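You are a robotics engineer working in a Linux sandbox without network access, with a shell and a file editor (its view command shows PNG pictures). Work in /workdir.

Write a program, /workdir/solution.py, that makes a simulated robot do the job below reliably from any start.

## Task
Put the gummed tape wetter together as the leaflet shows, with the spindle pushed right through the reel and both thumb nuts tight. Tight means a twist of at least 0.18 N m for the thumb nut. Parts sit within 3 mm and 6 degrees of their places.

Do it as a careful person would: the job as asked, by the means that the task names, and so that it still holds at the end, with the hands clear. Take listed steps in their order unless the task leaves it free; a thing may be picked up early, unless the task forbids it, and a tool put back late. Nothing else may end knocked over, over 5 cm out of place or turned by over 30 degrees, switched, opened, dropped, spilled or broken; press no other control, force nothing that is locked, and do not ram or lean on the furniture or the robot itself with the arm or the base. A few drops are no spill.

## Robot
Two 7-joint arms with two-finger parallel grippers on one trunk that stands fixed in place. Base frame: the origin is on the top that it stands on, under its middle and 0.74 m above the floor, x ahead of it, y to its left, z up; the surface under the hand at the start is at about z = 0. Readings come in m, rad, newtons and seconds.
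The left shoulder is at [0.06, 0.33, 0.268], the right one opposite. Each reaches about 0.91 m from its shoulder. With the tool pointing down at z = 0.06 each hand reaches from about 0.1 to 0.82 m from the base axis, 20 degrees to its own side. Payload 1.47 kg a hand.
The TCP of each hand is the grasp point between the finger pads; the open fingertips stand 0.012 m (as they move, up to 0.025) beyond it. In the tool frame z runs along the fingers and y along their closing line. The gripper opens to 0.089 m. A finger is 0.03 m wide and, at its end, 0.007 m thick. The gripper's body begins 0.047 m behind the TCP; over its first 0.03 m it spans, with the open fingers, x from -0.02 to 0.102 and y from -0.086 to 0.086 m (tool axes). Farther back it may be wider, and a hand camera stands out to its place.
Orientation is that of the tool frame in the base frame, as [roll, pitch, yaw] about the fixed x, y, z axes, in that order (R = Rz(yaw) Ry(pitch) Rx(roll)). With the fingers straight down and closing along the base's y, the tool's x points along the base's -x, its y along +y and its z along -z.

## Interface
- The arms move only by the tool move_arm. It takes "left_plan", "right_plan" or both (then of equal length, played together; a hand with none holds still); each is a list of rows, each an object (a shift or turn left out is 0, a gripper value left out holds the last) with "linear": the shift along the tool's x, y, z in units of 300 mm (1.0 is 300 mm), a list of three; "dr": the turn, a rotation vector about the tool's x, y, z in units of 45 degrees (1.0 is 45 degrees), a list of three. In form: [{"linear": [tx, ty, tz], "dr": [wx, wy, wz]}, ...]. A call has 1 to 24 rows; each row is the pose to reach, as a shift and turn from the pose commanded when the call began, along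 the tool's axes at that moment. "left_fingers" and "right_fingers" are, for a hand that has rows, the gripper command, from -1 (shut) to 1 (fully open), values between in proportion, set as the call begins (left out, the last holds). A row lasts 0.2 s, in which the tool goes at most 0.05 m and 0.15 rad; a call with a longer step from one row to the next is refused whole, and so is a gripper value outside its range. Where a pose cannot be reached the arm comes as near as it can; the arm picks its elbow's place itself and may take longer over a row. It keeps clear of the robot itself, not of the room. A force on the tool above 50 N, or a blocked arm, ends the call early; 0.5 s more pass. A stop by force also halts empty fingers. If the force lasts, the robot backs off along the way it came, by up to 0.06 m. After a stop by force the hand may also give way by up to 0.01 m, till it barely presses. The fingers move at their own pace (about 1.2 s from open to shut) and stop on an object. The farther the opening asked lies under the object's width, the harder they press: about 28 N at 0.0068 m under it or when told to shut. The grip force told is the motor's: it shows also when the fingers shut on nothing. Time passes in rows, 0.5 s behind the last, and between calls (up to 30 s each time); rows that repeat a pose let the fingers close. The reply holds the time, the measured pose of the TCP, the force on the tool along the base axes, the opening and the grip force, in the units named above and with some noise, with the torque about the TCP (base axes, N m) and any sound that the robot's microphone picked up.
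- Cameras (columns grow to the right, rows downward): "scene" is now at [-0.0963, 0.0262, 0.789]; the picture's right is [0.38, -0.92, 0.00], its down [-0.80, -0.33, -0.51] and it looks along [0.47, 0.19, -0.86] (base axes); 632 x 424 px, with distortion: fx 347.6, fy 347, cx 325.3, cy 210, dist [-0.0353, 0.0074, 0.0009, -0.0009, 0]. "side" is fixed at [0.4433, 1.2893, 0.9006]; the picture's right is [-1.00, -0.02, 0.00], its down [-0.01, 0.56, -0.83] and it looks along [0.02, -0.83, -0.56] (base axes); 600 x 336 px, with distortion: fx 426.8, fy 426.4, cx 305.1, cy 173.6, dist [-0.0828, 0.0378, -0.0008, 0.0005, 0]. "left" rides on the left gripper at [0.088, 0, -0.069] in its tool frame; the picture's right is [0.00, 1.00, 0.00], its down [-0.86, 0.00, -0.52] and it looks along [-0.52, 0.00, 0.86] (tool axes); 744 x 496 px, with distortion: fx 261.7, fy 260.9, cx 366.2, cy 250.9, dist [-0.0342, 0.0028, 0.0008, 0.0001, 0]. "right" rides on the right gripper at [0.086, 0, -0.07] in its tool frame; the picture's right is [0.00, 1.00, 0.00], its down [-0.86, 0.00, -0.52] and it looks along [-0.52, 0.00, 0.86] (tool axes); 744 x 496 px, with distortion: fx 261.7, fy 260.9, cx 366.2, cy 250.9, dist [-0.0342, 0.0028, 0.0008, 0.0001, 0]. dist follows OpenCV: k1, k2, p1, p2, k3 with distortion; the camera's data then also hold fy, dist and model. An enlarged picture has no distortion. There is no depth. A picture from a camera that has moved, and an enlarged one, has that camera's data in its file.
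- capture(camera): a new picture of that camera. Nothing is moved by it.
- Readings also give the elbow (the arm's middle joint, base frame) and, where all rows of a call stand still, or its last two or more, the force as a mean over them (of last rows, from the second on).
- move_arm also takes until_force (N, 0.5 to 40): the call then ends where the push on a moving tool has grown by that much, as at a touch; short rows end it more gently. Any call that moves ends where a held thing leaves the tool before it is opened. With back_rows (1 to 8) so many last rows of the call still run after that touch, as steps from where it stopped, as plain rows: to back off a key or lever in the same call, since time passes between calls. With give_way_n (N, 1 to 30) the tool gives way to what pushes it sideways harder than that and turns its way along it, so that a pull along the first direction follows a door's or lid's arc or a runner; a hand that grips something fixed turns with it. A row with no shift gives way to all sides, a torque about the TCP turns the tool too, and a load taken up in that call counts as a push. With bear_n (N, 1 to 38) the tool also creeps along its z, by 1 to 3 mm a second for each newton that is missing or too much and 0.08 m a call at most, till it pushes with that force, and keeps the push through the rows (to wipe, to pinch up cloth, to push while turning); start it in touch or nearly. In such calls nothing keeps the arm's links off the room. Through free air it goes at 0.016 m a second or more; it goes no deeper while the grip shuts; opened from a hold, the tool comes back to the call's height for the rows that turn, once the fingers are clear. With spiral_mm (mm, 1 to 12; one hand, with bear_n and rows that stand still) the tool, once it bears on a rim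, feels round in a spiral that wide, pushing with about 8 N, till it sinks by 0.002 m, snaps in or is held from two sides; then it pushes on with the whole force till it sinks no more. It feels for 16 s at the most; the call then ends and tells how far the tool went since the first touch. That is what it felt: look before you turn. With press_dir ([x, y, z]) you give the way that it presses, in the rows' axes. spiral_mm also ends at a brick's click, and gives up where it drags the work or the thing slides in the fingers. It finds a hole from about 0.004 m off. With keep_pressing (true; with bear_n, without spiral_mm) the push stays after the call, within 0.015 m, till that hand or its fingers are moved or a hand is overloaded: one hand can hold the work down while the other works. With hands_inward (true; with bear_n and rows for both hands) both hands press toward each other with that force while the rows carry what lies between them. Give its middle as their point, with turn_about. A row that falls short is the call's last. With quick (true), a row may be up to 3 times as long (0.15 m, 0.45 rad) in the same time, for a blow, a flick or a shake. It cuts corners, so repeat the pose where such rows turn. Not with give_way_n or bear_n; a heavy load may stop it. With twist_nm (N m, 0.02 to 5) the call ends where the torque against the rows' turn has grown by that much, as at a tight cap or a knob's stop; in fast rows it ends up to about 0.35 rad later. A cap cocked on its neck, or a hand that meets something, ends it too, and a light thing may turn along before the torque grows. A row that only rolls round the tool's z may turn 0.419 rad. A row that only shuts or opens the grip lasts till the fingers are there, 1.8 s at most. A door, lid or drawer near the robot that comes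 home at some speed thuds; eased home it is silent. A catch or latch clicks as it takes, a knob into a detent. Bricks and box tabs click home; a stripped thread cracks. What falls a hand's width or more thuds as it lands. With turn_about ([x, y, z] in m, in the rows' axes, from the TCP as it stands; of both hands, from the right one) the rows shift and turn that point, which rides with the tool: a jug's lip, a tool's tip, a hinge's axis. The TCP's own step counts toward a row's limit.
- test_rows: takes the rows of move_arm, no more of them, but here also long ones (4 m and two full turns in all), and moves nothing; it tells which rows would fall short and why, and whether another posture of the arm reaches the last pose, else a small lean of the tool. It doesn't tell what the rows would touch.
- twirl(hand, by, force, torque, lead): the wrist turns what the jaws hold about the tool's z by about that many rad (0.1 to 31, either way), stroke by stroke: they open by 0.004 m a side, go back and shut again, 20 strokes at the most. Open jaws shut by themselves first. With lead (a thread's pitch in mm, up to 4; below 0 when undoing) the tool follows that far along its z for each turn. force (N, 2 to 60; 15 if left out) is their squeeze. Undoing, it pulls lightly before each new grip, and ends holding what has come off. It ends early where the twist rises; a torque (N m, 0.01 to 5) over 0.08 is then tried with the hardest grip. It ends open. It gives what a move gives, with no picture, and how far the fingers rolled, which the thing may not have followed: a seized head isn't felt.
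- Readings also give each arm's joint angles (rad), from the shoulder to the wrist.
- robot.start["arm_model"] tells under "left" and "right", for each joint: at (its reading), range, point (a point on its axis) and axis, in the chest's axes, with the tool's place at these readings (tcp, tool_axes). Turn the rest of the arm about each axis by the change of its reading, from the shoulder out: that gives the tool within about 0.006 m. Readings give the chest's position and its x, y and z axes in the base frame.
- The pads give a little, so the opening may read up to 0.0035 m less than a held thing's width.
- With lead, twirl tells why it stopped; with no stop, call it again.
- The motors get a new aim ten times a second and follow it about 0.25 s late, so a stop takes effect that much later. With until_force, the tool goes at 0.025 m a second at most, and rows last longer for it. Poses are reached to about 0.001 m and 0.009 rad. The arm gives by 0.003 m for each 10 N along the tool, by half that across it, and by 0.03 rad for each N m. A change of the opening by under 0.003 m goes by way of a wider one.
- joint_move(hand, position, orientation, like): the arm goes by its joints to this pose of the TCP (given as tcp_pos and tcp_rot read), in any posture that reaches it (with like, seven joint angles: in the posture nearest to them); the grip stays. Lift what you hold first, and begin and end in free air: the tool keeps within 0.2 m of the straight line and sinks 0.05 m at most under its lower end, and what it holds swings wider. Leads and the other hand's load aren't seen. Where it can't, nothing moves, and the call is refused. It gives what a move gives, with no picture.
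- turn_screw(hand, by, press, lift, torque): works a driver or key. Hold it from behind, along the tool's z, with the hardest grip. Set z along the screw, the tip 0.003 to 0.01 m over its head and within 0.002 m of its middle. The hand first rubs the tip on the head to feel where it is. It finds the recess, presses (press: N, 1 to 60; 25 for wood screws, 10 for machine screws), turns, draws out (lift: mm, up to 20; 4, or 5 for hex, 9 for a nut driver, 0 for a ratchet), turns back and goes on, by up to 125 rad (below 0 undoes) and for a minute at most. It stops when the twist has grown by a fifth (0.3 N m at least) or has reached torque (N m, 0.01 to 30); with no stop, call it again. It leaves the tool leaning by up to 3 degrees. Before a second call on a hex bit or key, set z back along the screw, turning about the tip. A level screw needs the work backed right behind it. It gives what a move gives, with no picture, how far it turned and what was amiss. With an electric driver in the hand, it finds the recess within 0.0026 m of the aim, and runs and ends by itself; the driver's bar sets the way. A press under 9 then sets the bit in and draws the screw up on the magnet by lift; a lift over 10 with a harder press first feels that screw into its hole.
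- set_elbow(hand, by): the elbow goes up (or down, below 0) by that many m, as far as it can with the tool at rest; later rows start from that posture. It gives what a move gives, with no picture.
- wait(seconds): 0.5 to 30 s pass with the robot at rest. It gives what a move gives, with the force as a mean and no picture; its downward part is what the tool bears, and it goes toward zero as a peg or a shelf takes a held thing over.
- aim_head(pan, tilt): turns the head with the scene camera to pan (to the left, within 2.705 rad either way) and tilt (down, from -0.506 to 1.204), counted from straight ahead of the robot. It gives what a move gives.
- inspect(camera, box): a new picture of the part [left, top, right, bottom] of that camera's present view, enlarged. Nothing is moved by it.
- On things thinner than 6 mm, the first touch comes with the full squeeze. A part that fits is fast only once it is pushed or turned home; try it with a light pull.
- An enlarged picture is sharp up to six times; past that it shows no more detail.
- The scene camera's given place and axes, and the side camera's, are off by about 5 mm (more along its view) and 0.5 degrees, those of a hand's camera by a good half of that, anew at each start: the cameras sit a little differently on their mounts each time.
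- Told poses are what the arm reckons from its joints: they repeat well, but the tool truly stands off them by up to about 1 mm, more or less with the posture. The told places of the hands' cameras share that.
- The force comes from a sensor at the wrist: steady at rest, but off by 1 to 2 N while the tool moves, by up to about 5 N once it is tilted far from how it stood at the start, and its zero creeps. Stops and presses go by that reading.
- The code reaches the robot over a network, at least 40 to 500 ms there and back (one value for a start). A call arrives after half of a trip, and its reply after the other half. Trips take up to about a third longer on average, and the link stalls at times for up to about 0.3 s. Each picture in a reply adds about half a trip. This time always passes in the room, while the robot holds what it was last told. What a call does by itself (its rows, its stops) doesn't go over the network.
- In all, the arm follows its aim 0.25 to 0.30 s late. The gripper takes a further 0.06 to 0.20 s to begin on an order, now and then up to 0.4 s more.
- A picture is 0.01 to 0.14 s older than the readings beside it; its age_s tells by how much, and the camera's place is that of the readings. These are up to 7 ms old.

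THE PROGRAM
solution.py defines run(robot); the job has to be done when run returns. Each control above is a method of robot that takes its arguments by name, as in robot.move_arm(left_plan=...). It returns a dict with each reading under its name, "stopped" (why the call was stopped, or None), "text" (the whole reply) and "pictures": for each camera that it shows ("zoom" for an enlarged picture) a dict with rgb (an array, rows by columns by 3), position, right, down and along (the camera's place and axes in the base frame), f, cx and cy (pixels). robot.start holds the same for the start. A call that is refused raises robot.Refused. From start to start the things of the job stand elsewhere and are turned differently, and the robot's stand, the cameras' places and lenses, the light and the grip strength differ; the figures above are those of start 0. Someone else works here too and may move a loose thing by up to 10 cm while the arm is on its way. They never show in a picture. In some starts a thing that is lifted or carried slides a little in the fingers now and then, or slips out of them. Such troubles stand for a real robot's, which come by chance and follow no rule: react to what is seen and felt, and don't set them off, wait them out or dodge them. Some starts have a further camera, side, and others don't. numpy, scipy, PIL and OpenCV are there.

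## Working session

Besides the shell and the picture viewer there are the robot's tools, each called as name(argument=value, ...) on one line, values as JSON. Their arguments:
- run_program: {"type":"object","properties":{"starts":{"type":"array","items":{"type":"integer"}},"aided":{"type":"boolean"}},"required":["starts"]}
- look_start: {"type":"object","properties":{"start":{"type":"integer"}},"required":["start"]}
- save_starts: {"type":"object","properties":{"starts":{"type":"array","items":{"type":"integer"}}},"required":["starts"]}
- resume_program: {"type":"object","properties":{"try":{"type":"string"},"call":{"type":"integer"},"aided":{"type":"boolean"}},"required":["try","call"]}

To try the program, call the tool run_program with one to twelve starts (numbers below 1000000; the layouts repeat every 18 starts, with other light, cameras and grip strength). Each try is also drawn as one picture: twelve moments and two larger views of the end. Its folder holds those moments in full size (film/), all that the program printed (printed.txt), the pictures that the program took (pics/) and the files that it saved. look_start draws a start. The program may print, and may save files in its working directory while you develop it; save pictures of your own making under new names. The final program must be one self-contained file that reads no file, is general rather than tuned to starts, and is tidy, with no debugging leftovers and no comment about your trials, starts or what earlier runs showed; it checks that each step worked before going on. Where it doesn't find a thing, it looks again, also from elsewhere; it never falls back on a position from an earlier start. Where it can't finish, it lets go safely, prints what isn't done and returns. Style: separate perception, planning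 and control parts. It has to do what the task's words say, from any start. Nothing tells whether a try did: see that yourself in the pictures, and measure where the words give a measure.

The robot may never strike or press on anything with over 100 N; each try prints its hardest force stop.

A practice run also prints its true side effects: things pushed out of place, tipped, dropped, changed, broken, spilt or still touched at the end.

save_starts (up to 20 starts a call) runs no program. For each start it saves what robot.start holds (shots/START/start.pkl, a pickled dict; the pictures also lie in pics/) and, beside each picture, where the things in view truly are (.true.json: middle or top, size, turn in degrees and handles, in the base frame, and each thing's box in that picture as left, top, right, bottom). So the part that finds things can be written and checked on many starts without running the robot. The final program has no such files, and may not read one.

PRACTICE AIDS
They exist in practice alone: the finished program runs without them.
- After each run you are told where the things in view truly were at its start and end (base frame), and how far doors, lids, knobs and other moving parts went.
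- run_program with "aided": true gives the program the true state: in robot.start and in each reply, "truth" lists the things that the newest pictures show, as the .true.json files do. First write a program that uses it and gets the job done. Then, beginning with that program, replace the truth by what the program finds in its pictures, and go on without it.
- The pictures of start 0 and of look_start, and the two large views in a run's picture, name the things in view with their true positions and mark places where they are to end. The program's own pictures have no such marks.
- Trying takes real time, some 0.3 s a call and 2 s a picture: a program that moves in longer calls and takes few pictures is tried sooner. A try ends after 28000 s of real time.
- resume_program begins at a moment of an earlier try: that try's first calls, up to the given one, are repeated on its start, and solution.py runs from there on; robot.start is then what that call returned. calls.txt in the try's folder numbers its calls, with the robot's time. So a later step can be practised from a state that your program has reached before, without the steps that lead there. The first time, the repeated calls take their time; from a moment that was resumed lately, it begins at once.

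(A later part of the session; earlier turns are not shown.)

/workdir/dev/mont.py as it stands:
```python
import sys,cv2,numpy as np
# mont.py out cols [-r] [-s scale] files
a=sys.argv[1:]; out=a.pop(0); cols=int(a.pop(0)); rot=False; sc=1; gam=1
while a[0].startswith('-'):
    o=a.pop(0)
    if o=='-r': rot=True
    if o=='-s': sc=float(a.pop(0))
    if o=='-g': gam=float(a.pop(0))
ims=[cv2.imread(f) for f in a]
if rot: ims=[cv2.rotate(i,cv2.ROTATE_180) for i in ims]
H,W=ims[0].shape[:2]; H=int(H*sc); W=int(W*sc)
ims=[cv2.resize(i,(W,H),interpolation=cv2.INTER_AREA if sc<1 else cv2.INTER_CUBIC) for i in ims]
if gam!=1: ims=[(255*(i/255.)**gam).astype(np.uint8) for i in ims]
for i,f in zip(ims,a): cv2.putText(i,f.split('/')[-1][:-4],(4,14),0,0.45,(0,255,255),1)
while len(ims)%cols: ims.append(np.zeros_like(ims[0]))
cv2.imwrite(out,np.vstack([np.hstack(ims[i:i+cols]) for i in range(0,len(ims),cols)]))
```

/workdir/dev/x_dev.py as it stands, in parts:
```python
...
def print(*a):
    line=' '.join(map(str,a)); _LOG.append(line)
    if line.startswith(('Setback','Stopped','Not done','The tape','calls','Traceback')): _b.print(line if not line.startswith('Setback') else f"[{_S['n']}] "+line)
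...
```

run_program(starts=[81,82,83,84,85,86,87,88,89,90,91,92])

```text
start 81: the program ran to its end; ended at 956 s after 448 calls; force stops 0; side effects: none; picture: runs/031_start81/film.png
truly, at the start (base frame, m): tape wetter frame middle [0.364, 0.123, 0.048], turned 43.0 degrees; gummed tape reel middle [0.714, 0.355, 0.068], turned -142.0 degrees; reel spindle middle [0.512, 0.359, 0.013], turned 63.0 degrees; water trough middle [0.534, 0.111, 0.011], turned -90.0 degrees; wetting roller middle [0.342, -0.103, 0.02], turned -119.0 degrees; guide roller middle [0.161, -0.122, 0.031], turned -157.0 degrees; pressure roller middle [0.222, 0.083, 0.012], turned 159.0 degrees; guide roller middle [0.055, -0.167, 0.031], turned -157.0 degrees; tear bar middle [0.186, 0.289, 0.005], turned -173.0 degrees; thumb nut middle [0.213, 0.197, 0.008], turned -26.0 degrees; thumb nut middle [0.148, 0.116, 0.008], turned -16.0 degrees; leaflet middle [0.602, -0.059, 0.133], turned -135.0 degrees; reel holder middle [0.693, 0.339, 0.02], turned -142.0 degrees
truly, at the end (base frame, m): tape wetter frame middle [0.364, 0.123, 0.048], turned 43.0 degrees; gummed tape reel middle [0.283, 0.049, 0.074], turned 43.0 degrees; reel spindle middle [0.296, 0.035, 0.074], turned 43.0 degrees; water trough middle [0.394, 0.151, 0.023], turned -136.0 degrees; wetting roller middle [0.393, 0.151, 0.042], turned -137.0 degrees; guide roller middle [0.355, 0.115, 0.06], turned -137.0 degrees; pressure roller middle [0.393, 0.15, 0.074], turned 43.0 degrees; guide roller middle [0.432, 0.186, 0.06], turned 43.0 degrees; tear bar middle [0.472, 0.223, 0.054], turned -137.0 degrees; thumb nut middle [0.493, 0.201, 0.066], turned -6.0 degrees; thumb nut middle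 [0.45, 0.246, 0.066], turned 177.0 degrees; leaflet middle [0.602, -0.059, 0.133], turned -135.0 degrees
The tape wetter is together, and both thumb nuts are tight.

start 82: the program ran to its end; ended at 961 s after 478 calls; force stops 0; side effects: none; picture: runs/031_start82/film.png
truly, at the start (base frame, m): tape wetter frame middle [0.43, 0.147, 0.048], turned -132.0 degrees; gummed tape reel middle [0.573, 0.484, 0.068], turned -100.0 degrees; reel spindle middle [0.673, 0.328, 0.013], turned 76.0 degrees; water trough middle [0.334, 0.383, 0.011], turned 99.0 degrees; wetting roller middle [0.263, -0.074, 0.02], turned 112.0 degrees; guide roller middle [0.171, -0.013, 0.031], turned -135.0 degrees; pressure roller middle [0.139, 0.136, 0.012], turned 35.0 degrees; guide roller middle [0.09, -0.094, 0.031], turned -135.0 degrees; tear bar middle [0.19, 0.197, 0.005], turned 139.0 degrees; thumb nut middle [0.254, 0.14, 0.008], turned -161.0 degrees; thumb nut middle [0.093, 0.059, 0.008], turned 53.0 degrees; leaflet middle [0.605, 0.028, 0.133], turned -134.0 degrees; reel holder middle [0.568, 0.459, 0.02], turned -100.0 degrees; roller rack middle [0.156, -0.028, 0.018], turned -135.0 degrees
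truly, at the end (base frame, m): tape wetter frame middle [0.43, 0.147, 0.048], turned -132.0 degrees; gummed tape reel middle [0.505, 0.227, 0.074], turned -132.0 degrees; reel spindle middle [0.49, 0.24, 0.074], turned -132.0 degrees; water trough middle [0.403, 0.117, 0.023], turned 48.0 degrees; wetting roller middle [0.403, 0.118, 0.042], turned -132.0 degrees; guide roller middle [0.438, 0.156, 0.06], turned -132.0 degrees; pressure roller middle [0.403, 0.118, 0.074], turned -132.0 degrees; guide roller middle [0.368, 0.078, 0.06], turned -132.0 degrees; tear bar middle [0.331, 0.039, 0.054], turned -132.0 degrees; thumb nut middle [0.308, 0.059, 0.066], turned 32.0 degrees; thumb nut middle [0.354, 0.017, 0.066], turned 91.0 degrees; leaflet middle [0.605, 0.028, 0.133], turned -134.0 degrees; taped trimmings bundle middle [0.255, -0.396, 0.016], turned -135.0 degrees; roller rack middle [0.155, -0.028, 0.018], turned -135.0 degrees
Setback: the pressure roller has slipped out of the fingers.
The tape wetter is together, and both thumb nuts are tight.

start 83: the program ran to its end; ended at 802 s after 440 calls; force stops 0; side effects: none; picture: runs/031_start83/film.png
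truly, at the start (base frame, m): tape wetter frame middle [0.389, -0.196, 0.048], turned -42.0 degrees; gummed tape reel middle [0.191, 0.103, 0.068], turned -48.0 degrees; reel spindle middle [0.161, -0.147, 0.013], turned 122.0 degrees; water trough middle [0.46, -0.068, 0.011], turned 33.0 degrees; wetting roller middle [0.753, -0.563, 0.02], turned 104.0 degrees; guide roller middle [0.595, -0.427, 0.031], turned -56.0 degrees; pressure roller middle [0.752, -0.38, 0.012], turned -135.0 degrees; guide roller middle [0.66, -0.522, 0.031], turned -56.0 degrees; tear bar middle [0.262, -0.253, 0.005], turned -54.0 degrees; thumb nut middle [0.273, -0.332, 0.008], turned -80.0 degrees; thumb nut middle [0.429, -0.464, 0.008], turned 108.0 degrees; leaflet middle [0.611, 0.018, 0.133], turned -46.0 degrees; reel holder middle [0.208, 0.083, 0.02], turned -48.0 degrees; roller rack middle [0.608, -0.445, 0.018], turned -56.0 degrees
truly, at the end (base frame, m): tape wetter frame middle [0.389, -0.196, 0.048], turned -42.0 degrees; gummed tape reel middle [0.308, -0.121, 0.074], turned -42.0 degrees; reel spindle middle [0.295, -0.136, 0.074], turned -42.0 degrees; water trough middle [0.418, -0.223, 0.023], turned -41.0 degrees; wetting roller middle [0.419, -0.222, 0.042], turned 138.0 degrees; guide roller middle [0.38, -0.188, 0.06], turned -42.0 degrees; pressure roller middle [0.419, -0.223, 0.074], turned -42.0 degrees; guide roller middle [0.458, -0.258, 0.06], turned -42.0 degrees; tear bar middle [0.5, -0.294, 0.054], turned 138.0 degrees; thumb nut middle [0.519, -0.271, 0.066], turned -180.0 degrees; thumb nut middle [0.478, -0.317, 0.066], turned 128.0 degrees; roller rack middle [0.609, -0.446, 0.018], turned -56.0 degrees; leaflet middle [0.611, 0.018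, 0.133], turned -46.0 degrees
The tape wetter is together, and both thumb nuts are tight.

start 84: the program ran to its end; ended at 836 s after 432 calls; force stops 0; side effects: none; picture: runs/031_start84/film.png
truly, at the start (base frame, m): tape wetter frame middle [0.341, 0.167, 0.048], turned -44.0 degrees; gummed tape reel middle [0.642, 0.508, 0.068], turned -115.0 degrees; reel spindle middle [0.515, 0.171, 0.013], turned -92.0 degrees; water trough middle [0.465, 0.4, 0.011], turned 70.0 degrees; wetting roller middle [0.204, -0.142, 0.02], turned 69.0 degrees; guide roller middle [0.175, 0.002, 0.031], turned -133.0 degrees; pressure roller middle [0.109, 0.184, 0.012], turned -36.0 degrees; guide roller middle [0.097, -0.082, 0.031], turned -133.0 degrees; tear bar middle [0.28, -0.06, 0.005], turned 33.0 degrees; thumb nut middle [0.216, 0.139, 0.008], turned 55.0 degrees; thumb nut middle [0.131, 0.085, 0.008], turned -105.0 degrees; leaflet middle [0.579, -0.002, 0.133], turned -135.0 degrees
truly, at the end (base frame, m): tape wetter frame middle [0.342, 0.167, 0.048], turned -44.0 degrees; gummed tape reel middle [0.264, 0.245, 0.074], turned 136.0 degrees; reel spindle middle [0.25, 0.231, 0.074], turned -44.0 degrees; water trough middle [0.371, 0.139, 0.023], turned 136.0 degrees; wetting roller middle [0.37, 0.139, 0.042], turned -44.0 degrees; guide roller middle [0.333, 0.177, 0.06], turned 136.0 degrees; pressure roller middle [0.371, 0.14, 0.074], turned -44.0 degrees; guide roller middle [0.407, 0.103, 0.06], turned -44.0 degrees; tear bar middle [0.446, 0.065, 0.054], turned -44.0 degrees; thumb nut middle [0.426, 0.043, 0.066], turned -55.0 degrees; thumb nut middle [0.469, 0.087, 0.066], turned 88.0 degrees; leaflet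 middle [0.579, -0.002, 0.133], turned -135.0 degrees; reel holder middle [0.631, 0.484, 0.02], turned -115.0 degrees; taped trimmings bundle middle [0.255, -0.396, 0.016], turned -135.0 degrees; roller rack middle [0.16, -0.014, 0.018], turned -133.0 degrees
The tape wetter is together, and both thumb nuts are tight.

start 85: the program ran to its end; ended at 894 s after 471 calls; force stops 0; side effects: none; picture: runs/031_start85/film.png
truly, at the start (base frame, m): tape wetter frame middle [0.443, 0.183, 0.048], turned -135.0 degrees; gummed tape reel middle [0.735, 0.396, 0.068], turned -105.0 degrees; reel spindle middle [0.664, 0.241, 0.013], turned -149.0 degrees; water trough middle [0.535, 0.435, 0.011], turned 10.0 degrees; wetting roller middle [0.156, 0.266, 0.02], turned 131.0 degrees; guide roller middle [0.201, 0.001, 0.031], turned -131.0 degrees; pressure roller middle [0.325, -0.066, 0.012], turned 160.0 degrees; guide roller middle [0.126, -0.085, 0.031], turned -131.0 degrees; tear bar middle [0.343, 0.264, 0.005], turned 26.0 degrees; thumb nut middle [0.237, 0.166, 0.008], turned -146.0 degrees; thumb nut middle [0.115, 0.117, 0.008], turned 39.0 degrees; leaflet middle [0.628, -0.034, 0.133], turned -135.0 degrees; roller rack middle [0.187, -0.015, 0.018], turned -131.0 degrees
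truly, at the end (base frame, m): tape wetter frame middle [0.443, 0.183, 0.048], turned -135.0 degrees; gummed tape reel middle [0.522, 0.259, 0.074], turned 45.0 degrees; reel spindle middle [0.508, 0.273, 0.074], turned -135.0 degrees; water trough middle [0.414, 0.155, 0.023], turned -135.0 degrees; wetting roller middle [0.414, 0.154, 0.042], turned -135.0 degrees; guide roller middle [0.377, 0.118, 0.06], turned -135.0 degrees; pressure roller middle [0.414, 0.155, 0.074], turned -135.0 degrees; guide roller middle [0.451, 0.192, 0.06], turned -135.0 degrees; tear bar middle [0.338, 0.08, 0.054], turned -135.0 degrees; thumb nut middle [0.316, 0.101, 0.066], turned 19.0 degrees; thumb nut middle [0.36, 0.057, 0.066], turned -65.0 degrees; leaflet middle [0.628, -0.034, 0.133], turned -135.0 degrees; roller rack middle [0.186, -0.016, 0.018], turned -131.0 degrees
The tape wetter is together, and both thumb nuts are tight.

start 86: the program ran to its end; ended at 708 s after 430 calls; force stops 0; side effects: none; picture: runs/031_start86/film.png
truly, at the start (base frame, m): tape wetter frame middle [0.447, 0.113, 0.048], turned 34.0 degrees; gummed tape reel middle [0.696, 0.334, 0.068], turned -155.0 degrees; reel spindle middle [0.447, 0.415, 0.013], turned 71.0 degrees; water trough middle [0.271, 0.165, 0.011], turned -38.0 degrees; wetting roller middle [0.097, -0.036, 0.02], turned -49.0 degrees; guide roller middle [0.172, -0.084, 0.031], turned -130.0 degrees; pressure roller middle [0.287, -0.096, 0.012], turned -19.0 degrees; guide roller middle [0.099, -0.173, 0.031], turned -130.0 degrees; tear bar middle [0.307, 0.346, 0.005], turned 141.0 degrees; thumb nut middle [0.233, 0.08, 0.008], turned 75.0 degrees; thumb nut middle [0.186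, 0.051, 0.008], turned -6.0 degrees; leaflet middle [0.574, -0.06, 0.133], turned -131.0 degrees; reel holder middle [0.672, 0.323, 0.02], turned -155.0 degrees
truly, at the end (base frame, m): tape wetter frame middle [0.446, 0.114, 0.048], turned 34.0 degrees; gummed tape reel middle [0.354, 0.054, 0.074], turned 34.0 degrees; reel spindle middle [0.365, 0.037, 0.074], turned 34.0 degrees; water trough middle [0.479, 0.137, 0.023], turned 34.0 degrees; wetting roller middle [0.48, 0.137, 0.042], turned 34.0 degrees; guide roller middle [0.435, 0.108, 0.06], turned -146.0 degrees; pressure roller middle [0.479, 0.136, 0.074], turned -146.0 degrees; guide roller middle [0.522, 0.166, 0.06], turned -146.0 degrees; tear bar middle [0.568, 0.196, 0.054], turned 34.0 degrees; thumb nut middle [0.585, 0.171, 0.066], turned -11.0 degrees; thumb nut middle [0.551, 0.222, 0.066], turned 137.0 degrees; reel holder middle [0.672, 0.323, 0.02], turned -155.0 degrees; leaflet middle [0.574, -0.06, 0.133], turned -131.0 degrees
The tape wetter is together, and both thumb nuts are tight.

start 87: the program ran to its end; ended at 806 s after 459 calls; force stops 0; side effects: none; picture: runs/031_start87/film.png
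truly, at the start (base frame, m): tape wetter frame middle [0.411, 0.223, 0.048], turned -131.0 degrees; gummed tape reel middle [0.734, 0.403, 0.068], turned -146.0 degrees; reel spindle middle [0.699, 0.255, 0.013], turned 64.0 degrees; water trough middle [0.535, 0.456, 0.011], turned 66.0 degrees; wetting roller middle [0.221, 0.279, 0.02], turned 6.0 degrees; guide roller middle [0.299, -0.06, 0.031], turned -132.0 degrees; pressure roller middle [0.054, -0.173, 0.012], turned -7.0 degrees; guide roller middle [0.223, -0.146, 0.031], turned -132.0 degrees; tear bar middle [0.349, 0.393, 0.005], turned -175.0 degrees; thumb nut middle [0.142, 0.157, 0.008], turned 164.0 degrees; thumb nut middle [0.163, -0.008, 0.008], turned 153.0 degrees; leaflet middle [0.593, 0.001, 0.133], turned -135.0 degrees; roller rack middle [0.285, -0.076, 0.018], turned -132.0 degrees; reel holder middle [0.713, 0.389, 0.02], turned -146.0 degrees
truly, at the end (base frame, m): tape wetter frame middle [0.411, 0.223, 0.048], turned -131.0 degrees; gummed tape reel middle [0.484, 0.305, 0.074], turned -131.0 degrees; reel spindle middle [0.469, 0.318, 0.074], turned 49.0 degrees; water trough middle [0.385, 0.193, 0.023], turned 49.0 degrees; wetting roller middle [0.384, 0.192, 0.042], turned -131.0 degrees; guide roller middle [0.418, 0.232, 0.06], turned -131.0 degrees; pressure roller middle [0.385, 0.193, 0.074], turned -131.0 degrees; guide roller middle [0.35, 0.154, 0.06], turned -131.0 degrees; tear bar middle [0.315, 0.111, 0.054], turned 49.0 degrees; thumb nut middle [0.291, 0.132, 0.066], turned 97.0 degrees; thumb nut middle [0.338, 0.091, 0.066], turned -64.0 degrees; leaflet middle [0.593, 0.001, 0.133], turned -135.0 degrees; roller rack middle [0.284, -0.077, 0.018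], turned -131.0 degrees
The tape wetter is together, and both thumb nuts are tight.

start 88: the program ran to its end; ended at 869 s after 450 calls; force stops 0; side effects: none; picture: runs/031_start88/film.png
truly, at the start (base frame, m): tape wetter frame middle [0.408, 0.142, 0.048], turned -136.0 degrees; gummed tape reel middle [0.731, 0.324, 0.068], turned -109.0 degrees; reel spindle middle [0.617, 0.357, 0.013], turned 136.0 degrees; water trough middle [0.377, 0.334, 0.011], turned 128.0 degrees; wetting roller middle [0.172, -0.255, 0.02], turned 7.0 degrees; guide roller middle [0.351, -0.085, 0.031], turned -133.0 degrees; pressure roller middle [0.218, 0.13, 0.012], turned -15.0 degrees; guide roller middle [0.272, -0.169, 0.031], turned -133.0 degrees; tear bar middle [0.283, 0.191, 0.005], turned -116.0 degrees; thumb nut middle [0.182, 0.294, 0.008], turned 6.0 degrees; thumb nut middle [0.162, 0.046, 0.008], turned -174.0 degrees; leaflet middle [0.593, -0.07, 0.133], turned -135.0 degrees; roller rack middle [0.336, -0.1, 0.018], turned -133.0 degrees
truly, at the end (base frame, m): tape wetter frame middle [0.408, 0.142, 0.048], turned -136.0 degrees; gummed tape reel middle [0.488, 0.217, 0.074], turned -136.0 degrees; reel spindle middle [0.475, 0.231, 0.075], turned -136.0 degrees; water trough middle [0.379, 0.115, 0.023], turned 44.0 degrees; wetting roller middle [0.379, 0.115, 0.042], turned 44.0 degrees; guide roller middle [0.342, 0.078, 0.06], turned 44.0 degrees; pressure roller middle [0.379, 0.114, 0.074], turned -136.0 degrees; guide roller middle [0.417, 0.15, 0.06], turned -136.0 degrees; tear bar middle [0.302, 0.04, 0.054], turned 44.0 degrees; thumb nut middle [0.324, 0.018, 0.066], turned -132.0 degrees; thumb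 nut middle [0.28, 0.062, 0.066], turned -38.0 degrees; leaflet middle [0.593, -0.07, 0.133], turned -135.0 degrees; roller rack middle [0.336, -0.102, 0.018], turned -133.0 degrees; reel holder middle [0.723, 0.3, 0.02], turned -109.0 degrees
The tape wetter is together, and both thumb nuts are tight.

start 89: the program ran to its end; ended at 1088 s after 506 calls; force stops 0; side effects: none; picture: runs/031_start89/film.png
truly, at the start (base frame, m): tape wetter frame middle [0.265, 0.09, 0.048], turned 167.0 degrees; gummed tape reel middle [0.41, 0.336, 0.068], turned -71.0 degrees; reel spindle middle [0.495, 0.304, 0.016], turned 101.0 degrees; water trough middle [0.25, 0.279, 0.011], turned 107.0 degrees; wetting roller middle [0.489, -0.248, 0.02], turned 67.0 degrees; guide roller middle [0.389, -0.343, 0.031], turned -88.0 degrees; pressure roller middle [0.5, -0.126, 0.012], turned -170.0 degrees; guide roller middle [0.393, -0.457, 0.031], turned -88.0 degrees; tear bar middle [0.304, -0.093, 0.005], turned 169.0 degrees; thumb nut middle [0.177, -0.173, 0.008], turned 108.0 degrees; thumb nut middle [0.343, -0.2, 0.008], turned -68.0 degrees; reel holder middle [0.418, 0.312, 0.02], turned -71.0 degrees; leaflet middle [0.662, -0.021, 0.133], turned -92.0 degrees; roller rack middle [0.39, -0.364, 0.018], turned -88.0 degrees
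truly, at the end (base frame, m): tape wetter frame middle [0.265, 0.09, 0.048], turned 167.0 degrees; gummed tape reel middle [0.372, 0.064, 0.074], turned -13.0 degrees; reel spindle middle [0.376, 0.083, 0.074], turned 167.0 degrees; water trough middle [0.226, 0.098, 0.023], turned 167.0 degrees; wetting roller middle [0.226, 0.098, 0.042], turned 167.0 degrees; guide roller middle [0.277, 0.088, 0.06], turned -13.0 degrees; pressure roller middle [0.226, 0.098, 0.074], turned 167.0 degrees; guide roller middle [0.176, 0.11, 0.06], turned -13.0 degrees; tear bar middle [0.122, 0.121, 0.054], turned -13.0 degrees; thumb nut middle [0.115, 0.091, 0.066], turned -145.0 degrees; thumb nut middle [0.128, 0.152, 0.066], turned 60.0 degrees; roller rack middle [0.39, -0.366, 0.018], turned -88.0 degrees; leaflet middle [0.662, -0.021, 0.133], turned -92.0 degrees; taped trimmings bundle middle [0.71, -0.55, 0.016], turned -90.0 degrees
Setback: the reel is caught 16 mm before its seat.
Setback: the reel is caught 14 mm before its seat.
Setback: the reel has to be found again.
The tape wetter is together, and both thumb nuts are tight.

start 90: the program ran to its end; ended at 809 s after 429 calls; force stops 0; side effects: none; picture: runs/031_start90/film.png
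truly, at the start (base frame, m): tape wetter frame middle [0.51, 0.117, 0.048], turned -131.0 degrees; gummed tape reel middle [0.72, 0.432, 0.068], turned -161.0 degrees; reel spindle middle [0.684, 0.348, 0.016], turned 25.0 degrees; water trough middle [0.48, 0.301, 0.011], turned -4.0 degrees; wetting roller middle [0.375, -0.138, 0.02], turned 148.0 degrees; guide roller middle [0.174, -0.048, 0.031], turned -144.0 degrees; pressure roller middle [0.235, 0.05, 0.012], turned 72.0 degrees; guide roller middle [0.081, -0.115, 0.031], turned -144.0 degrees; tear bar middle [0.325, 0.235, 0.005], turned 72.0 degrees; thumb nut middle [0.249, 0.314, 0.008], turned -43.0 degrees; thumb nut middle [0.18, 0.188, 0.008], turned -148.0 degrees; leaflet middle [0.627, -0.017, 0.133], turned -135.0 degrees; roller rack middle [0.157, -0.061, 0.018], turned -144.0 degrees; reel holder middle [0.695, 0.424, 0.02], turned -161.0 degrees
truly, at the end (base frame, m): tape wetter frame middle [0.512, 0.116, 0.048], turned -131.0 degrees; gummed tape reel middle [0.585, 0.199, 0.074], turned -131.0 degrees; reel spindle middle [0.57, 0.212, 0.074], turned -131.0 degrees; water trough middle [0.486, 0.086, 0.023], turned -131.0 degrees; wetting roller middle [0.486, 0.087, 0.042], turned -131.0 degrees; guide roller middle [0.451, 0.048, 0.06], turned -131.0 degrees; pressure roller middle [0.485, 0.086, 0.074], turned 49.0 degrees; guide roller middle [0.52, 0.126, 0.06], turned -131.0 degrees; tear bar middle [0.416, 0.006, 0.054], turned 49.0 degrees; thumb nut middle [0.439, -0.015, 0.066], turned 151.0 degrees; thumb nut middle [0.392, 0.026, 0.066], turned 52.0 degrees; leaflet middle [0.627, -0.017, 0.133], turned -135.0 degrees; roller rack middle [0.156, -0.062, 0.018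], turned -144.0 degrees; taped trimmings bundle middle [0.29, -0.431, 0.016], turned -135.0 degrees
The tape wetter is together, and both thumb nuts are tight.

start 91: the program ran to its end; ended at 1532 s after 865 calls; force stops 0; side effects: none; picture: runs/031_start91/film.png
truly, at the start (base frame, m): tape wetter frame middle [0.32, 0.225, 0.048], turned 134.0 degrees; gummed tape reel middle [0.56, 0.356, 0.068], turned -141.0 degrees; reel spindle middle [0.394, 0.46, 0.013], turned 127.0 degrees; water trough middle [0.325, 0.393, 0.011], turned -55.0 degrees; wetting roller middle [0.159, 0.195, 0.02], turned -35.0 degrees; guide roller middle [0.231, -0.043, 0.031], turned -139.0 degrees; pressure roller middle [0.034, -0.178, 0.012], turned -121.0 degrees; guide roller middle [0.145, -0.119, 0.031], turned -139.0 degrees; tear bar middle [0.252, 0.112, 0.005], turned -12.0 degrees; thumb nut middle [0.048, 0.113, 0.008], turned -31.0 degrees; thumb nut middle [0.123, -0.023, 0.008], turned 171.0 degrees; leaflet middle [0.567, 0.018, 0.133], turned -139.0 degrees; reel holder middle [0.54, 0.34, 0.02], turned -141.0 degrees; roller rack middle [0.215, -0.058, 0.018], turned -139.0 degrees
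truly, at the end (base frame, m): tape wetter frame middle [0.32, 0.225, 0.048], turned 134.0 degrees; gummed tape reel middle [0.395, 0.144, 0.074], turned 134.0 degrees; reel spindle middle [0.409, 0.158, 0.074], turned -46.0 degrees; water trough middle [0.292, 0.254, 0.023], turned 134.0 degrees; wetting roller middle [0.293, 0.254, 0.042], turned -46.0 degrees; guide roller middle [0.328, 0.216, 0.06], turned -46.0 degrees; pressure roller middle [0.292, 0.254, 0.074], turned 134.0 degrees; guide roller middle [0.257, 0.291, 0.06], turned -46.0 degrees; tear bar middle [0.218, 0.331, 0.054], turned 134.0 degrees; thumb nut middle [0.24, 0.352, 0.066], turned 77.0 degrees; thumb nut middle [0.196, 0.309, 0.066], turned 92.0 degrees; reel holder middle [0.54, 0.34, 0.02], turned -141.0 degrees; leaflet middle [0.567, 0.018, 0.133], turned -139.0 degrees
Setback: the thumb nut does not come tight.
The tape wetter is together, and both thumb nuts are tight.

start 92: the program ran to its end; ended at 735 s after 439 calls; force stops 0; side effects: none; picture: runs/031_start92/film.png
truly, at the start (base frame, m): tape wetter frame middle [0.387, 0.043, 0.048], turned -134.0 degrees; gummed tape reel middle [0.629, 0.45, 0.068], turned -154.0 degrees; reel spindle middle [0.703, 0.336, 0.013], turned -56.0 degrees; water trough middle [0.329, 0.244, 0.011], turned -19.0 degrees; wetting roller middle [0.192, 0.256, 0.02], turned -59.0 degrees; guide roller middle [0.154, -0.011, 0.031], turned -128.0 degrees; pressure roller middle [0.035, -0.168, 0.012], turned -37.0 degrees; guide roller middle [0.083, -0.101, 0.031], turned -128.0 degrees; tear bar middle [0.193, -0.136, 0.005], turned -106.0 degrees; thumb nut middle [0.232, 0.129, 0.008], turned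 7.0 degrees; thumb nut middle [0.285, 0.105, 0.008], turned 30.0 degrees; leaflet middle [0.572, -0.005, 0.133], turned -135.0 degrees; roller rack middle [0.141, -0.028, 0.018], turned -128.0 degrees; taped trimmings bundle middle [0.255, -0.396, 0.016], turned -135.0 degrees
truly, at the end (base frame, m): tape wetter frame middle [0.387, 0.043, 0.048], turned -134.0 degrees; gummed tape reel middle [0.465, 0.121, 0.074], turned -134.0 degrees; reel spindle middle [0.45, 0.134, 0.074], turned -134.0 degrees; water trough middle [0.359, 0.014, 0.023], turned -134.0 degrees; wetting roller middle [0.359, 0.014, 0.042], turned 46.0 degrees; guide roller middle [0.395, 0.053, 0.06], turned -134.0 degrees; pressure roller middle [0.358, 0.014, 0.074], turned 46.0 degrees; guide roller middle [0.322, -0.022, 0.06], turned -134.0 degrees; tear bar middle [0.284, -0.063, 0.054], turned -134.0 degrees; thumb nut middle [0.262, -0.041, 0.066], turned -35.0 degrees; thumb nut middle [0.306, -0.084, 0.066], turned 167.0 degrees; leaflet middle [0.572, -0.005, 0.133], turned -135.0 degrees; roller rack middle [0.14, -0.029, 0.018], turned -128.0 degrees; taped trimmings bundle middle [0.255, -0.396, 0.016], turned -135.0 degrees; reel holder middle [0.606, 0.439, 0.02], turned -154.0 degrees
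The tape wetter is together, and both thumb nuts are tight.
```

```bash
cd /workdir; ls runs/031_start91 runs/031_start91/pics | head -20; ls runs/031_start91/pics | wc -l; sed -n '255,275p' runs/031_start91/calls.txt | cut -c1-260
```

```text
runs/031_start91:
calls.txt
film
film.png
pics
printed.txt
solution.py

runs/031_start91/pics:
000_left.json
000_left.png
000_right.json
000_right.png
000_scene.json
000_scene.png
000_side.json
000_side.png
001_left.json
001_left.png
002_right.json
226
255 555.0 s move_arm
256 555.4 s capture
257 556.0 s inspect
258 561.8 s joint_move
259 564.3 s joint_move
260 567.1 s joint_move
261 569.3 s joint_move
262 570.8 s move_arm
263 571.2 s inspect
264 573.0 s move_arm
265 574.2 s move_arm
266 575.3 s move_arm
267 575.7 s inspect
268 578.7 s move_arm
269 580.5 s move_arm
270 582.8 s move_arm
271 585.7 s joint_move
272 587.4 s joint_move
273 589.5 s joint_move
274 591.0 s joint_move
275 593.2 s joint_move
```

```bash
cd /workdir; sed -n '50,112p' runs/031_start89/calls.txt | cut -c1-170
```

```text
50 141.6 s joint_move
51 144.5 s move_arm
52 146.9 s joint_move
53 147.4 s inspect
54 149.3 s move_arm
55 149.8 s inspect
56 152.9 s move_arm
57 154.5 s move_arm
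58 156.9 s move_arm
59 160.5 s joint_move
60 161.0 s capture
61 161.9 s inspect
62 163.8 s move_arm
63 164.2 s capture
64 165.0 s inspect
65 166.6 s move_arm
66 171.9 s move_arm
67 189.5 s move_arm
68 193.2 s move_arm
69 198.4 s joint_move
70 198.9 s capture
71 199.6 s inspect
72 201.5 s move_arm
73 201.9 s capture
74 202.6 s inspect
75 204.3 s move_arm
76 209.7 s move_arm
77 227.4 s move_arm
78 231.0 s move_arm
79 234.5 s joint_move
80 236.7 s joint_move
81 241.1 s move_arm
82 242.7 s move_arm
83 244.9 s move_arm
84 245.4 s capture
85 246.1 s capture
86 249.9 s joint_move
87 253.2 s joint_move
88 253.7 s capture
89 256.0 s joint_move
90 256.5 s capture
91 265.1 s joint_move
92 265.6 s inspect
93 267.4 s joint_move
94 270.3 s joint_move
95 271.6 s joint_move
96 272.0 s inspect
97 277.2 s joint_move
98 279.2 s move_arm
99 281.6 s joint_move
100 282.0 s inspect
101 284.0 s move_arm
102 285.2 s move_arm
103 286.5 s move_arm
104 286.9 s inspect
105 290.0 s move_arm
106 291.9 s move_arm
107 294.3 s move_arm
108 297.2 s joint_move
109 297.7 s capture
110 298.4 s inspect
111 300.4 s move_arm
112 301.7 s move_arm
```

```bash
cd /workdir; python - <<'E'
L=[l.split() for l in open('runs/031_start91/calls.txt') if l[0].isdigit()]
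t0=0;out=[]
for n,t,_,c in [x[:4] for x in L]:
    t=float(t)
    if int(n)>=270: out.append(f"{n}:{'' if c=='move_arm' else c[:4]}{t-t0:.1f}")
    t0=t
print(' '.join(out[:210])); print('...'); print(' '.join(out[-190:]))
E
ls runs/031_start91/pics | grep png | tail -22 | tr '\n' ' '; ls runs/031_start89/pics | grep png | sed -n '24,44p' | tr '\n' ' '
```

```text
270:2.3 271:join2.9 272:join1.7 273:join2.1 274:join1.5 275:join2.2 276:join1.4 277:capt0.4 278:insp0.6 279:1.9 280:1.1 281:1.2 282:capt0.4 283:insp0.6 284:1.4 285:2.1 286:5.8 287:2.4 288:2.5 289:1.6 290:2.1 291:2.3 292:2.9 293:1.6 294:2.3 295:1.8 296:2.5 297:1.8 298:2.6 299:1.7 300:2.6 301:1.6 302:2.1 303:2.0 304:2.5 305:1.6 306:2.2 307:1.9 308:2.6 309:1.6 310:2.4 311:2.2 312:2.5 313:1.8 314:2.3 315:2.0 316:2.7 317:1.7 318:2.4 319:1.5 320:2.6 321:1.6 322:2.1 323:1.8 324:2.5 325:1.8 326:2.4 327:1.7 328:2.6 329:1.5 330:2.2 331:2.0 332:2.5 333:1.6 334:2.2 335:1.9 336:2.7 337:1.5 338:2.2 339:2.0 340:2.6 341:1.8 342:1.8 343:1.9 344:2.0 345:1.5 346:1.2 347:1.1 348:1.2 349:1.5 350:2.0 351:capt0.3 352:insp0.6 353:join20.6 354:join3.4 355:join1.3 356:1.3 357:insp0.4 358:1.8 359:1.2 360:1.2 361:insp0.4 362:3.0 363:1.7 364:2.4 365:join2.4 366:5.2 367:2.0 368:2.1 369:join2.9 370:1.6 371:insp0.4 372:1.8 373:insp0.4 374:3.0 375:1.8 376:2.3 377:join8.6 378:join2.3 379:join2.3 380:capt0.4 381:insp0.6 382:1.8 383:capt0.4 384:insp0.6 385:1.5 386:2.3 387:5.9 388:1.8 389:1.5 390:2.4 391:1.7 392:2.2 393:1.3 394:1.2 395:1.7 396:1.6 397:1.3 398:1.2 399:1.5 400:1.2 401:1.5 402:1.2 403:1.5 404:1.2 405:1.4 406:1.1 407:1.5 408:1.2 409:1.4 410:1.1 411:1.8 412:1.1 413:1.9 414:1.2 415:1.5 416:1.2 417:1.8 418:1.1 419:1.6 420:1.1 421:1.6 422:1.1 423:1.8 424:1.1 425:1.6 426:1.1 427:1.8 428:1.1 429:1.6 430:1.2 431:1.5 432:1.2 433:1.7 434:1.2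 435:1.6 436:1.1 437:1.3 438:1.2 439:1.6 440:1.1 441:1.6 442:1.1 443:1.6 444:1.1 445:1.9 446:1.2 447:1.6 448:1.1 449:1.6 450:1.1 451:1.8 452:1.1 453:1.6 454:1.2 455:1.7 456:1.2 457:1.9 458:1.1 459:1.8 460:1.1 461:1.6 462:1.2 463:1.7 464:1.2 465:1.3 466:1.2 467:1.5 468:1.2 469:1.4 470:1.1 471:1.6 472:1.1 473:1.4 474:1.1 475:1.8 476:1.1 477:1.6 478:1.2 479:1.7
...
674:1.2 675:1.5 676:1.2 677:1.9 678:1.2 679:1.7 680:1.2 681:1.5 682:1.2 683:1.5 684:1.2 685:1.9 686:1.2 687:1.7 688:1.2 689:1.3 690:1.2 691:1.5 692:1.2 693:1.9 694:1.2 695:1.7 696:1.2 697:1.3 698:1.2 699:1.5 700:1.2 701:1.3 702:1.2 703:1.6 704:1.1 705:1.6 706:1.1 707:1.6 708:1.2 709:1.3 710:1.2 711:1.7 712:1.2 713:1.3 714:1.2 715:1.5 716:1.2 717:1.3 718:1.2 719:1.6 720:1.1 721:1.4 722:1.1 723:1.8 724:1.1 725:1.6 726:1.1 727:1.6 728:1.1 729:1.6 730:1.1 731:1.8 732:1.2 733:1.9 734:1.1 735:1.8 736:1.1 737:1.4 738:1.2 739:1.7 740:1.2 741:1.5 742:1.2 743:1.5 744:1.2 745:1.3 746:1.2 747:1.7 748:1.2 749:1.6 750:1.1 751:1.8 752:1.1 753:1.6 754:1.1 755:1.8 756:1.2 757:1.5 758:1.2 759:1.7 760:1.2 761:1.3 762:1.2 763:1.5 764:1.2 765:1.4 766:1.1 767:1.8 768:1.1 769:1.6 770:1.1 771:1.8 772:1.1 773:1.6 774:1.1 775:1.8 776:1.2 777:1.5 778:1.2 779:1.5 780:1.2 781:1.5 782:1.2 783:1.5 784:1.2 785:1.3 786:1.2 787:1.5 788:1.2 789:1.6 790:1.1 791:join8.6 792:join1.9 793:1.3 794:insp0.4 795:1.8 796:insp0.4 797:3.0 798:1.8 799:1.6 800:3.0 801:2.0 802:2.4 803:1.7 804:2.4 805:1.5 806:2.8 807:1.5 808:2.4 809:1.3 810:2.7 811:1.6 812:2.8 813:1.4 814:2.5 815:1.6 816:2.3 817:1.6 818:2.5 819:1.6 820:2.5 821:1.6 822:2.5 823:1.8 824:2.3 825:2.0 826:2.8 827:1.7 828:2.4 829:1.5 830:2.6 831:1.5 832:2.4 833:1.5 834:2.6 835:1.5 836:2.2 837:1.4 838:2.5 839:1.6 840:2.1 841:1.6 842:2.4 843:1.8 844:2.3 845:1.8 846:2.7 847:1.5 848:2.6 849:1.5 850:2.4 851:1.5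 852:1.2 853:1.1 854:1.2 855:1.1 856:1.2 857:1.2 858:1.2 859:1.4 860:1.9 861:capt0.3 862:insp0.6 863:join2.7
293_right.png 294_zoom.png 300_zoom.png 304_zoom.png 317_right.png 318_zoom.png 322_right.png 323_zoom.png 395_right.png 396_zoom.png 402_zoom.png 406_zoom.png 416_zoom.png 418_zoom.png 426_right.png 427_zoom.png 429_right.png 430_zoom.png 850_zoom.png 852_zoom.png 919_right.png 920_zoom.png 046_left.png 049_left.png 051_left.png 057_right.png 059_right.png 062_right.png 067_zoom.png 070_zoom.png 076_left.png 077_zoom.png 079_left.png 080_zoom.png 088_left.png 089_zoom.png 092_left.png 093_zoom.png 105_left.png 106_right.png 109_left.png 112_left.png 114_zoom.png 
```

```bash
cd /workdir; P=runs/031_start89/pics; python dev/mont.py tmp/m.jpg 3 $P/067_zoom.png $P/070_zoom.png $P/079_left.png $P/080_zoom.png $P/092_left.png $P/093_zoom.png; P=runs/031_start91/pics; python dev/mont.py tmp/m2.jpg 3 $P/426_right.png $P/429_right.png $P/430_zoom.png $P/850_zoom.png $P/919_right.png $P/920_zoom.png; cat dev/e_probe.py | head -30
```

```text
def run(robot):
    import builtins, pickle
    body=Body(robot); room=Room(body.arms); out=[]
    room.things=[Thing(LEAFLET,pose((0.662,-0.022,0),Z*-92*DEG))]; room.floor=0.12
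    pilot=Pilot(body,room)
    def go(hand,q):
        r=pilot.route(hand,q,True)
        if not r: return False
        try: pilot.follow(hand,r); return True
        except Setback as e: builtins.print('go',e); return False
    def attempt(hand,q):
        try: s=body.swing(hand,q)
        except Setback: return False
        if s: builtins.print('stopped',s)
        return abs(body.posture(hand)-q).max()<0.12
    def probe(tag,hand,toolf,swivel=0.0):
        arm=body.arms[hand]; ts=np.linspace(0,1,33); qs,ok=arm.reach(np.array([toolf(t) for t in ts]),swivel)
        n=np.argmin(np.r_[ok&(abs(qs-qs[0])[:,6]<2),False])
        if n<4 or not go(hand,qs[0]): return
        lo,hi=0,n
        while hi-lo>1:
            mid=(lo+hi)//2
            if attempt(hand,qs[mid]): lo=mid
            else:
                hi=mid
                if abs(body.posture(hand)-qs[lo]).max()>0.12: attempt(hand,qs[lo])
        out.append(dict(tag=tag,hand=hand,ok=qs[lo],bad=qs[hi] if hi<n else None,other=body.posture(other_hand(hand)),w=body.opening(hand)))
        attempt(hand,qs[0])
    R=body.arms['right']; L=body.arms['left']
```

View /workdir/tmp/m.jpg

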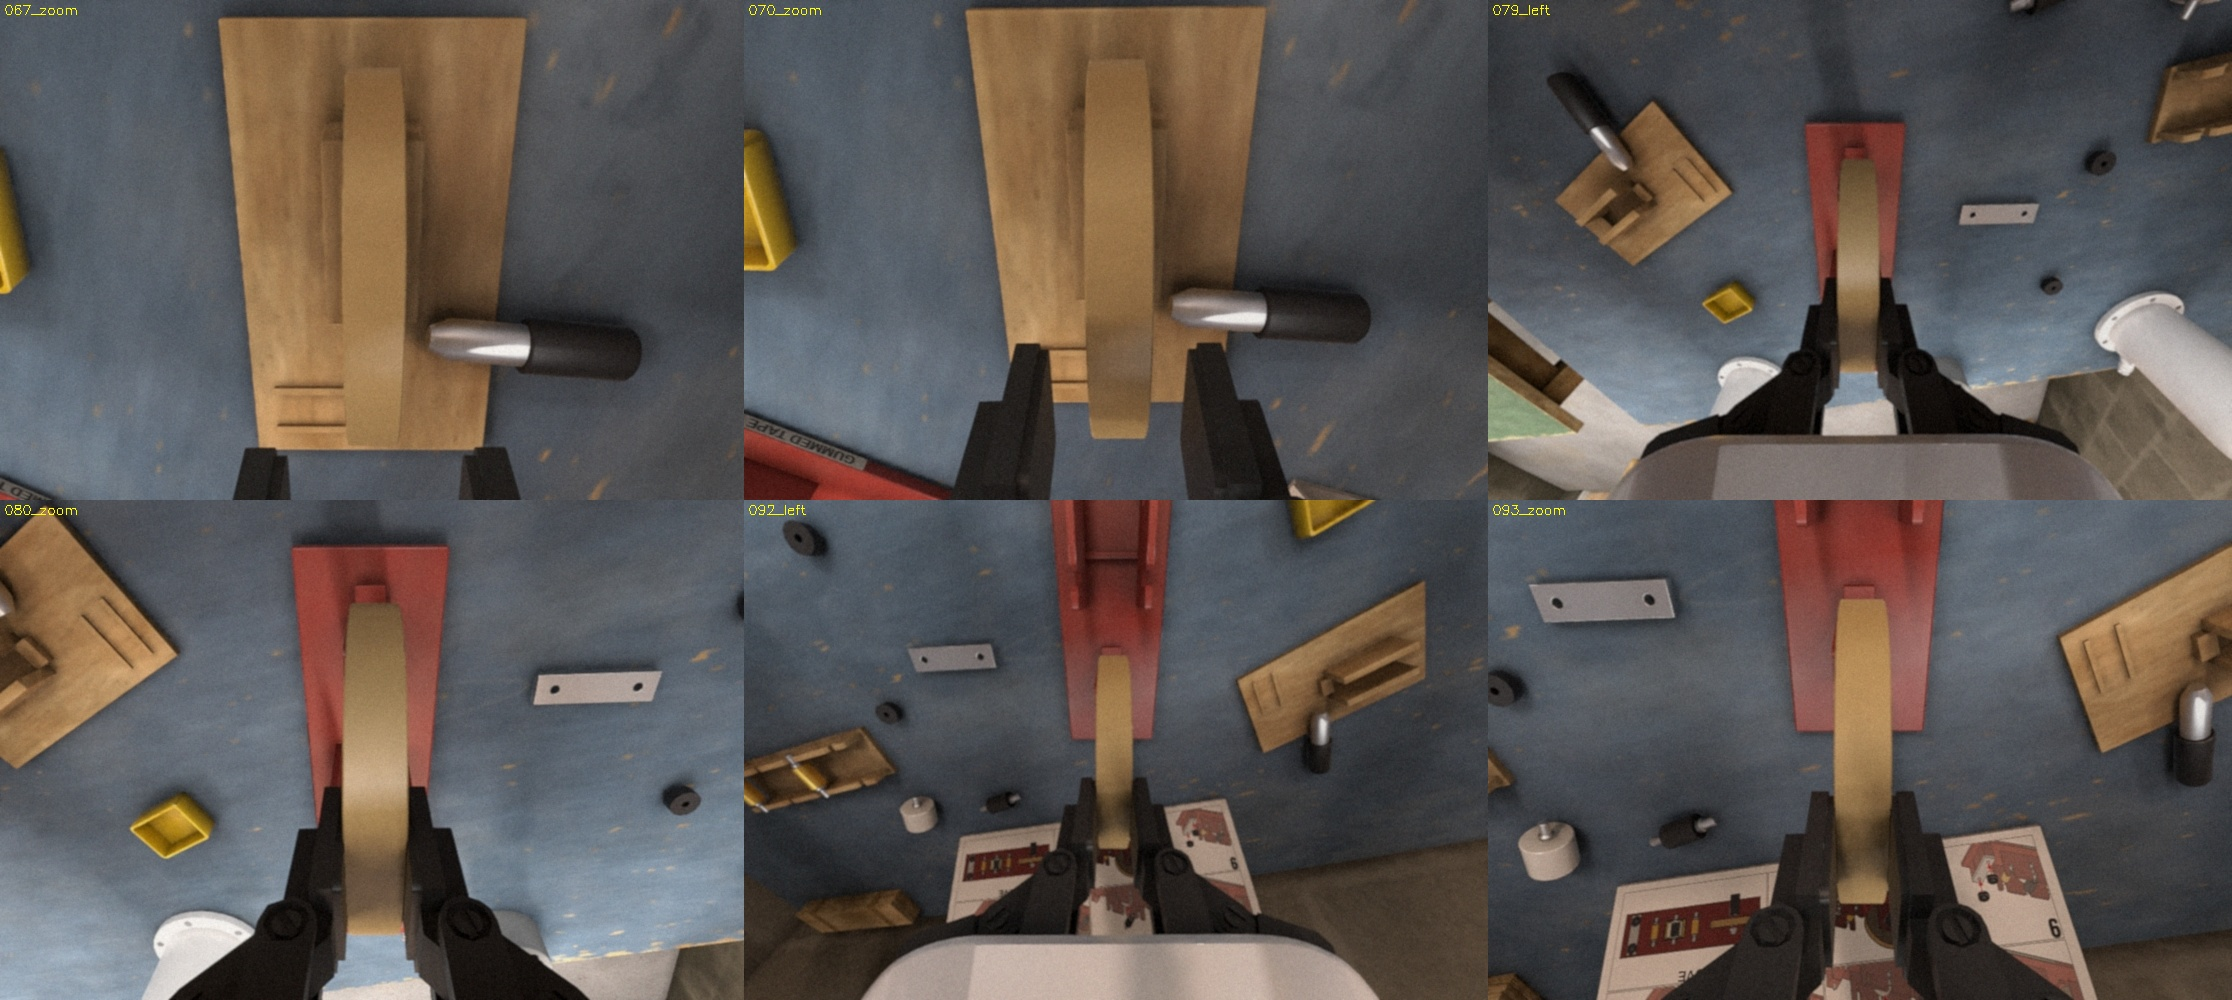

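View /workdir/tmp/m2.jpg

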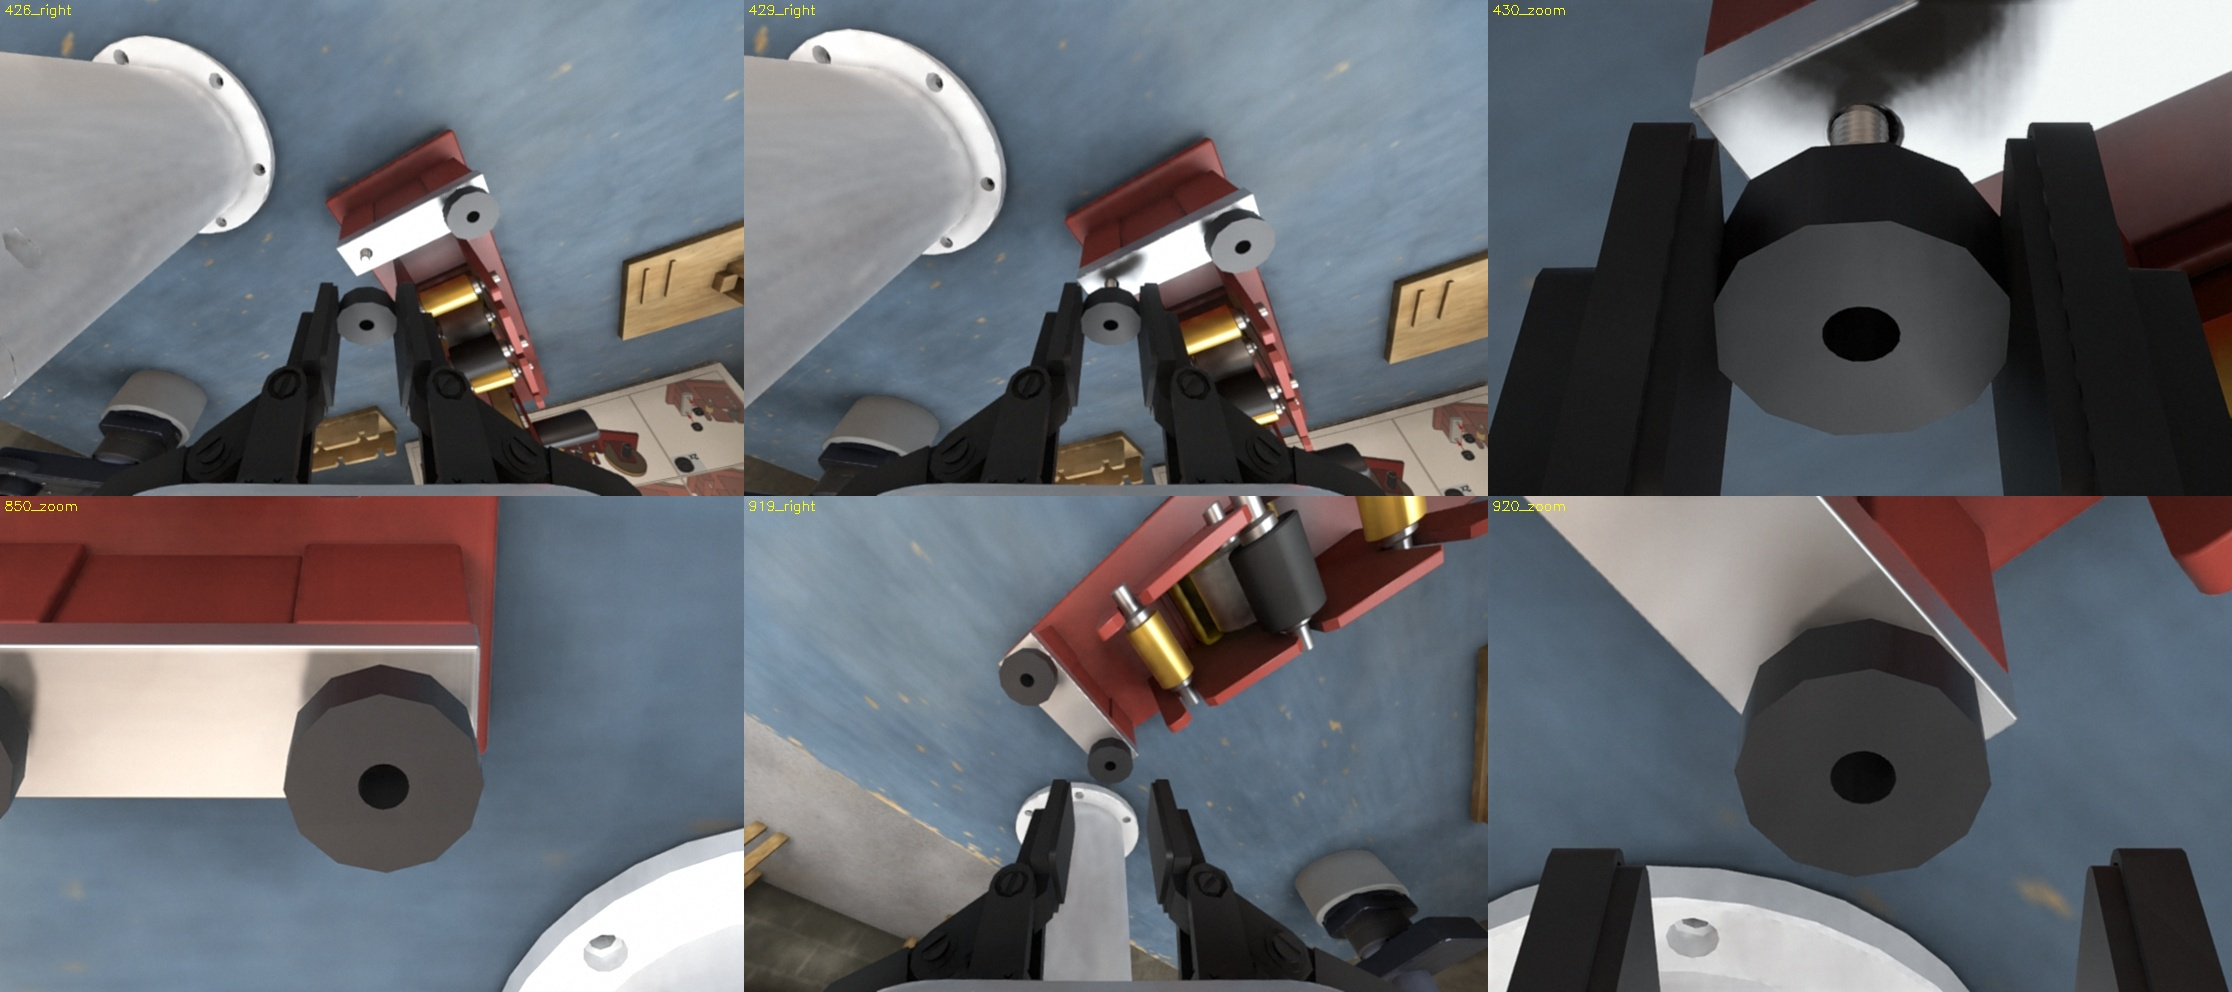

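```bash
cd /workdir; cat > solution.py <<'E'
import pickle
def run(robot):
    s=robot.start
    for k in s:
        if k.startswith(('left_','right_')) and any(w in k for w in ('tcp','joint','force','width')): print(k,s[k])
    print(s.get('stopped'))
    for cam in ('left','right'):
        t=robot.capture(camera=cam).get('truth'); t=t['things'] if isinstance(t,dict) else t
        print(cam,[(x['name'],x['centre'],x['yaw'],x.get('tilt')) for x in t or [] if any(w in x['name'] for w in ('tape reel','nut','frame'))])
E
```

```text
(no output)
```

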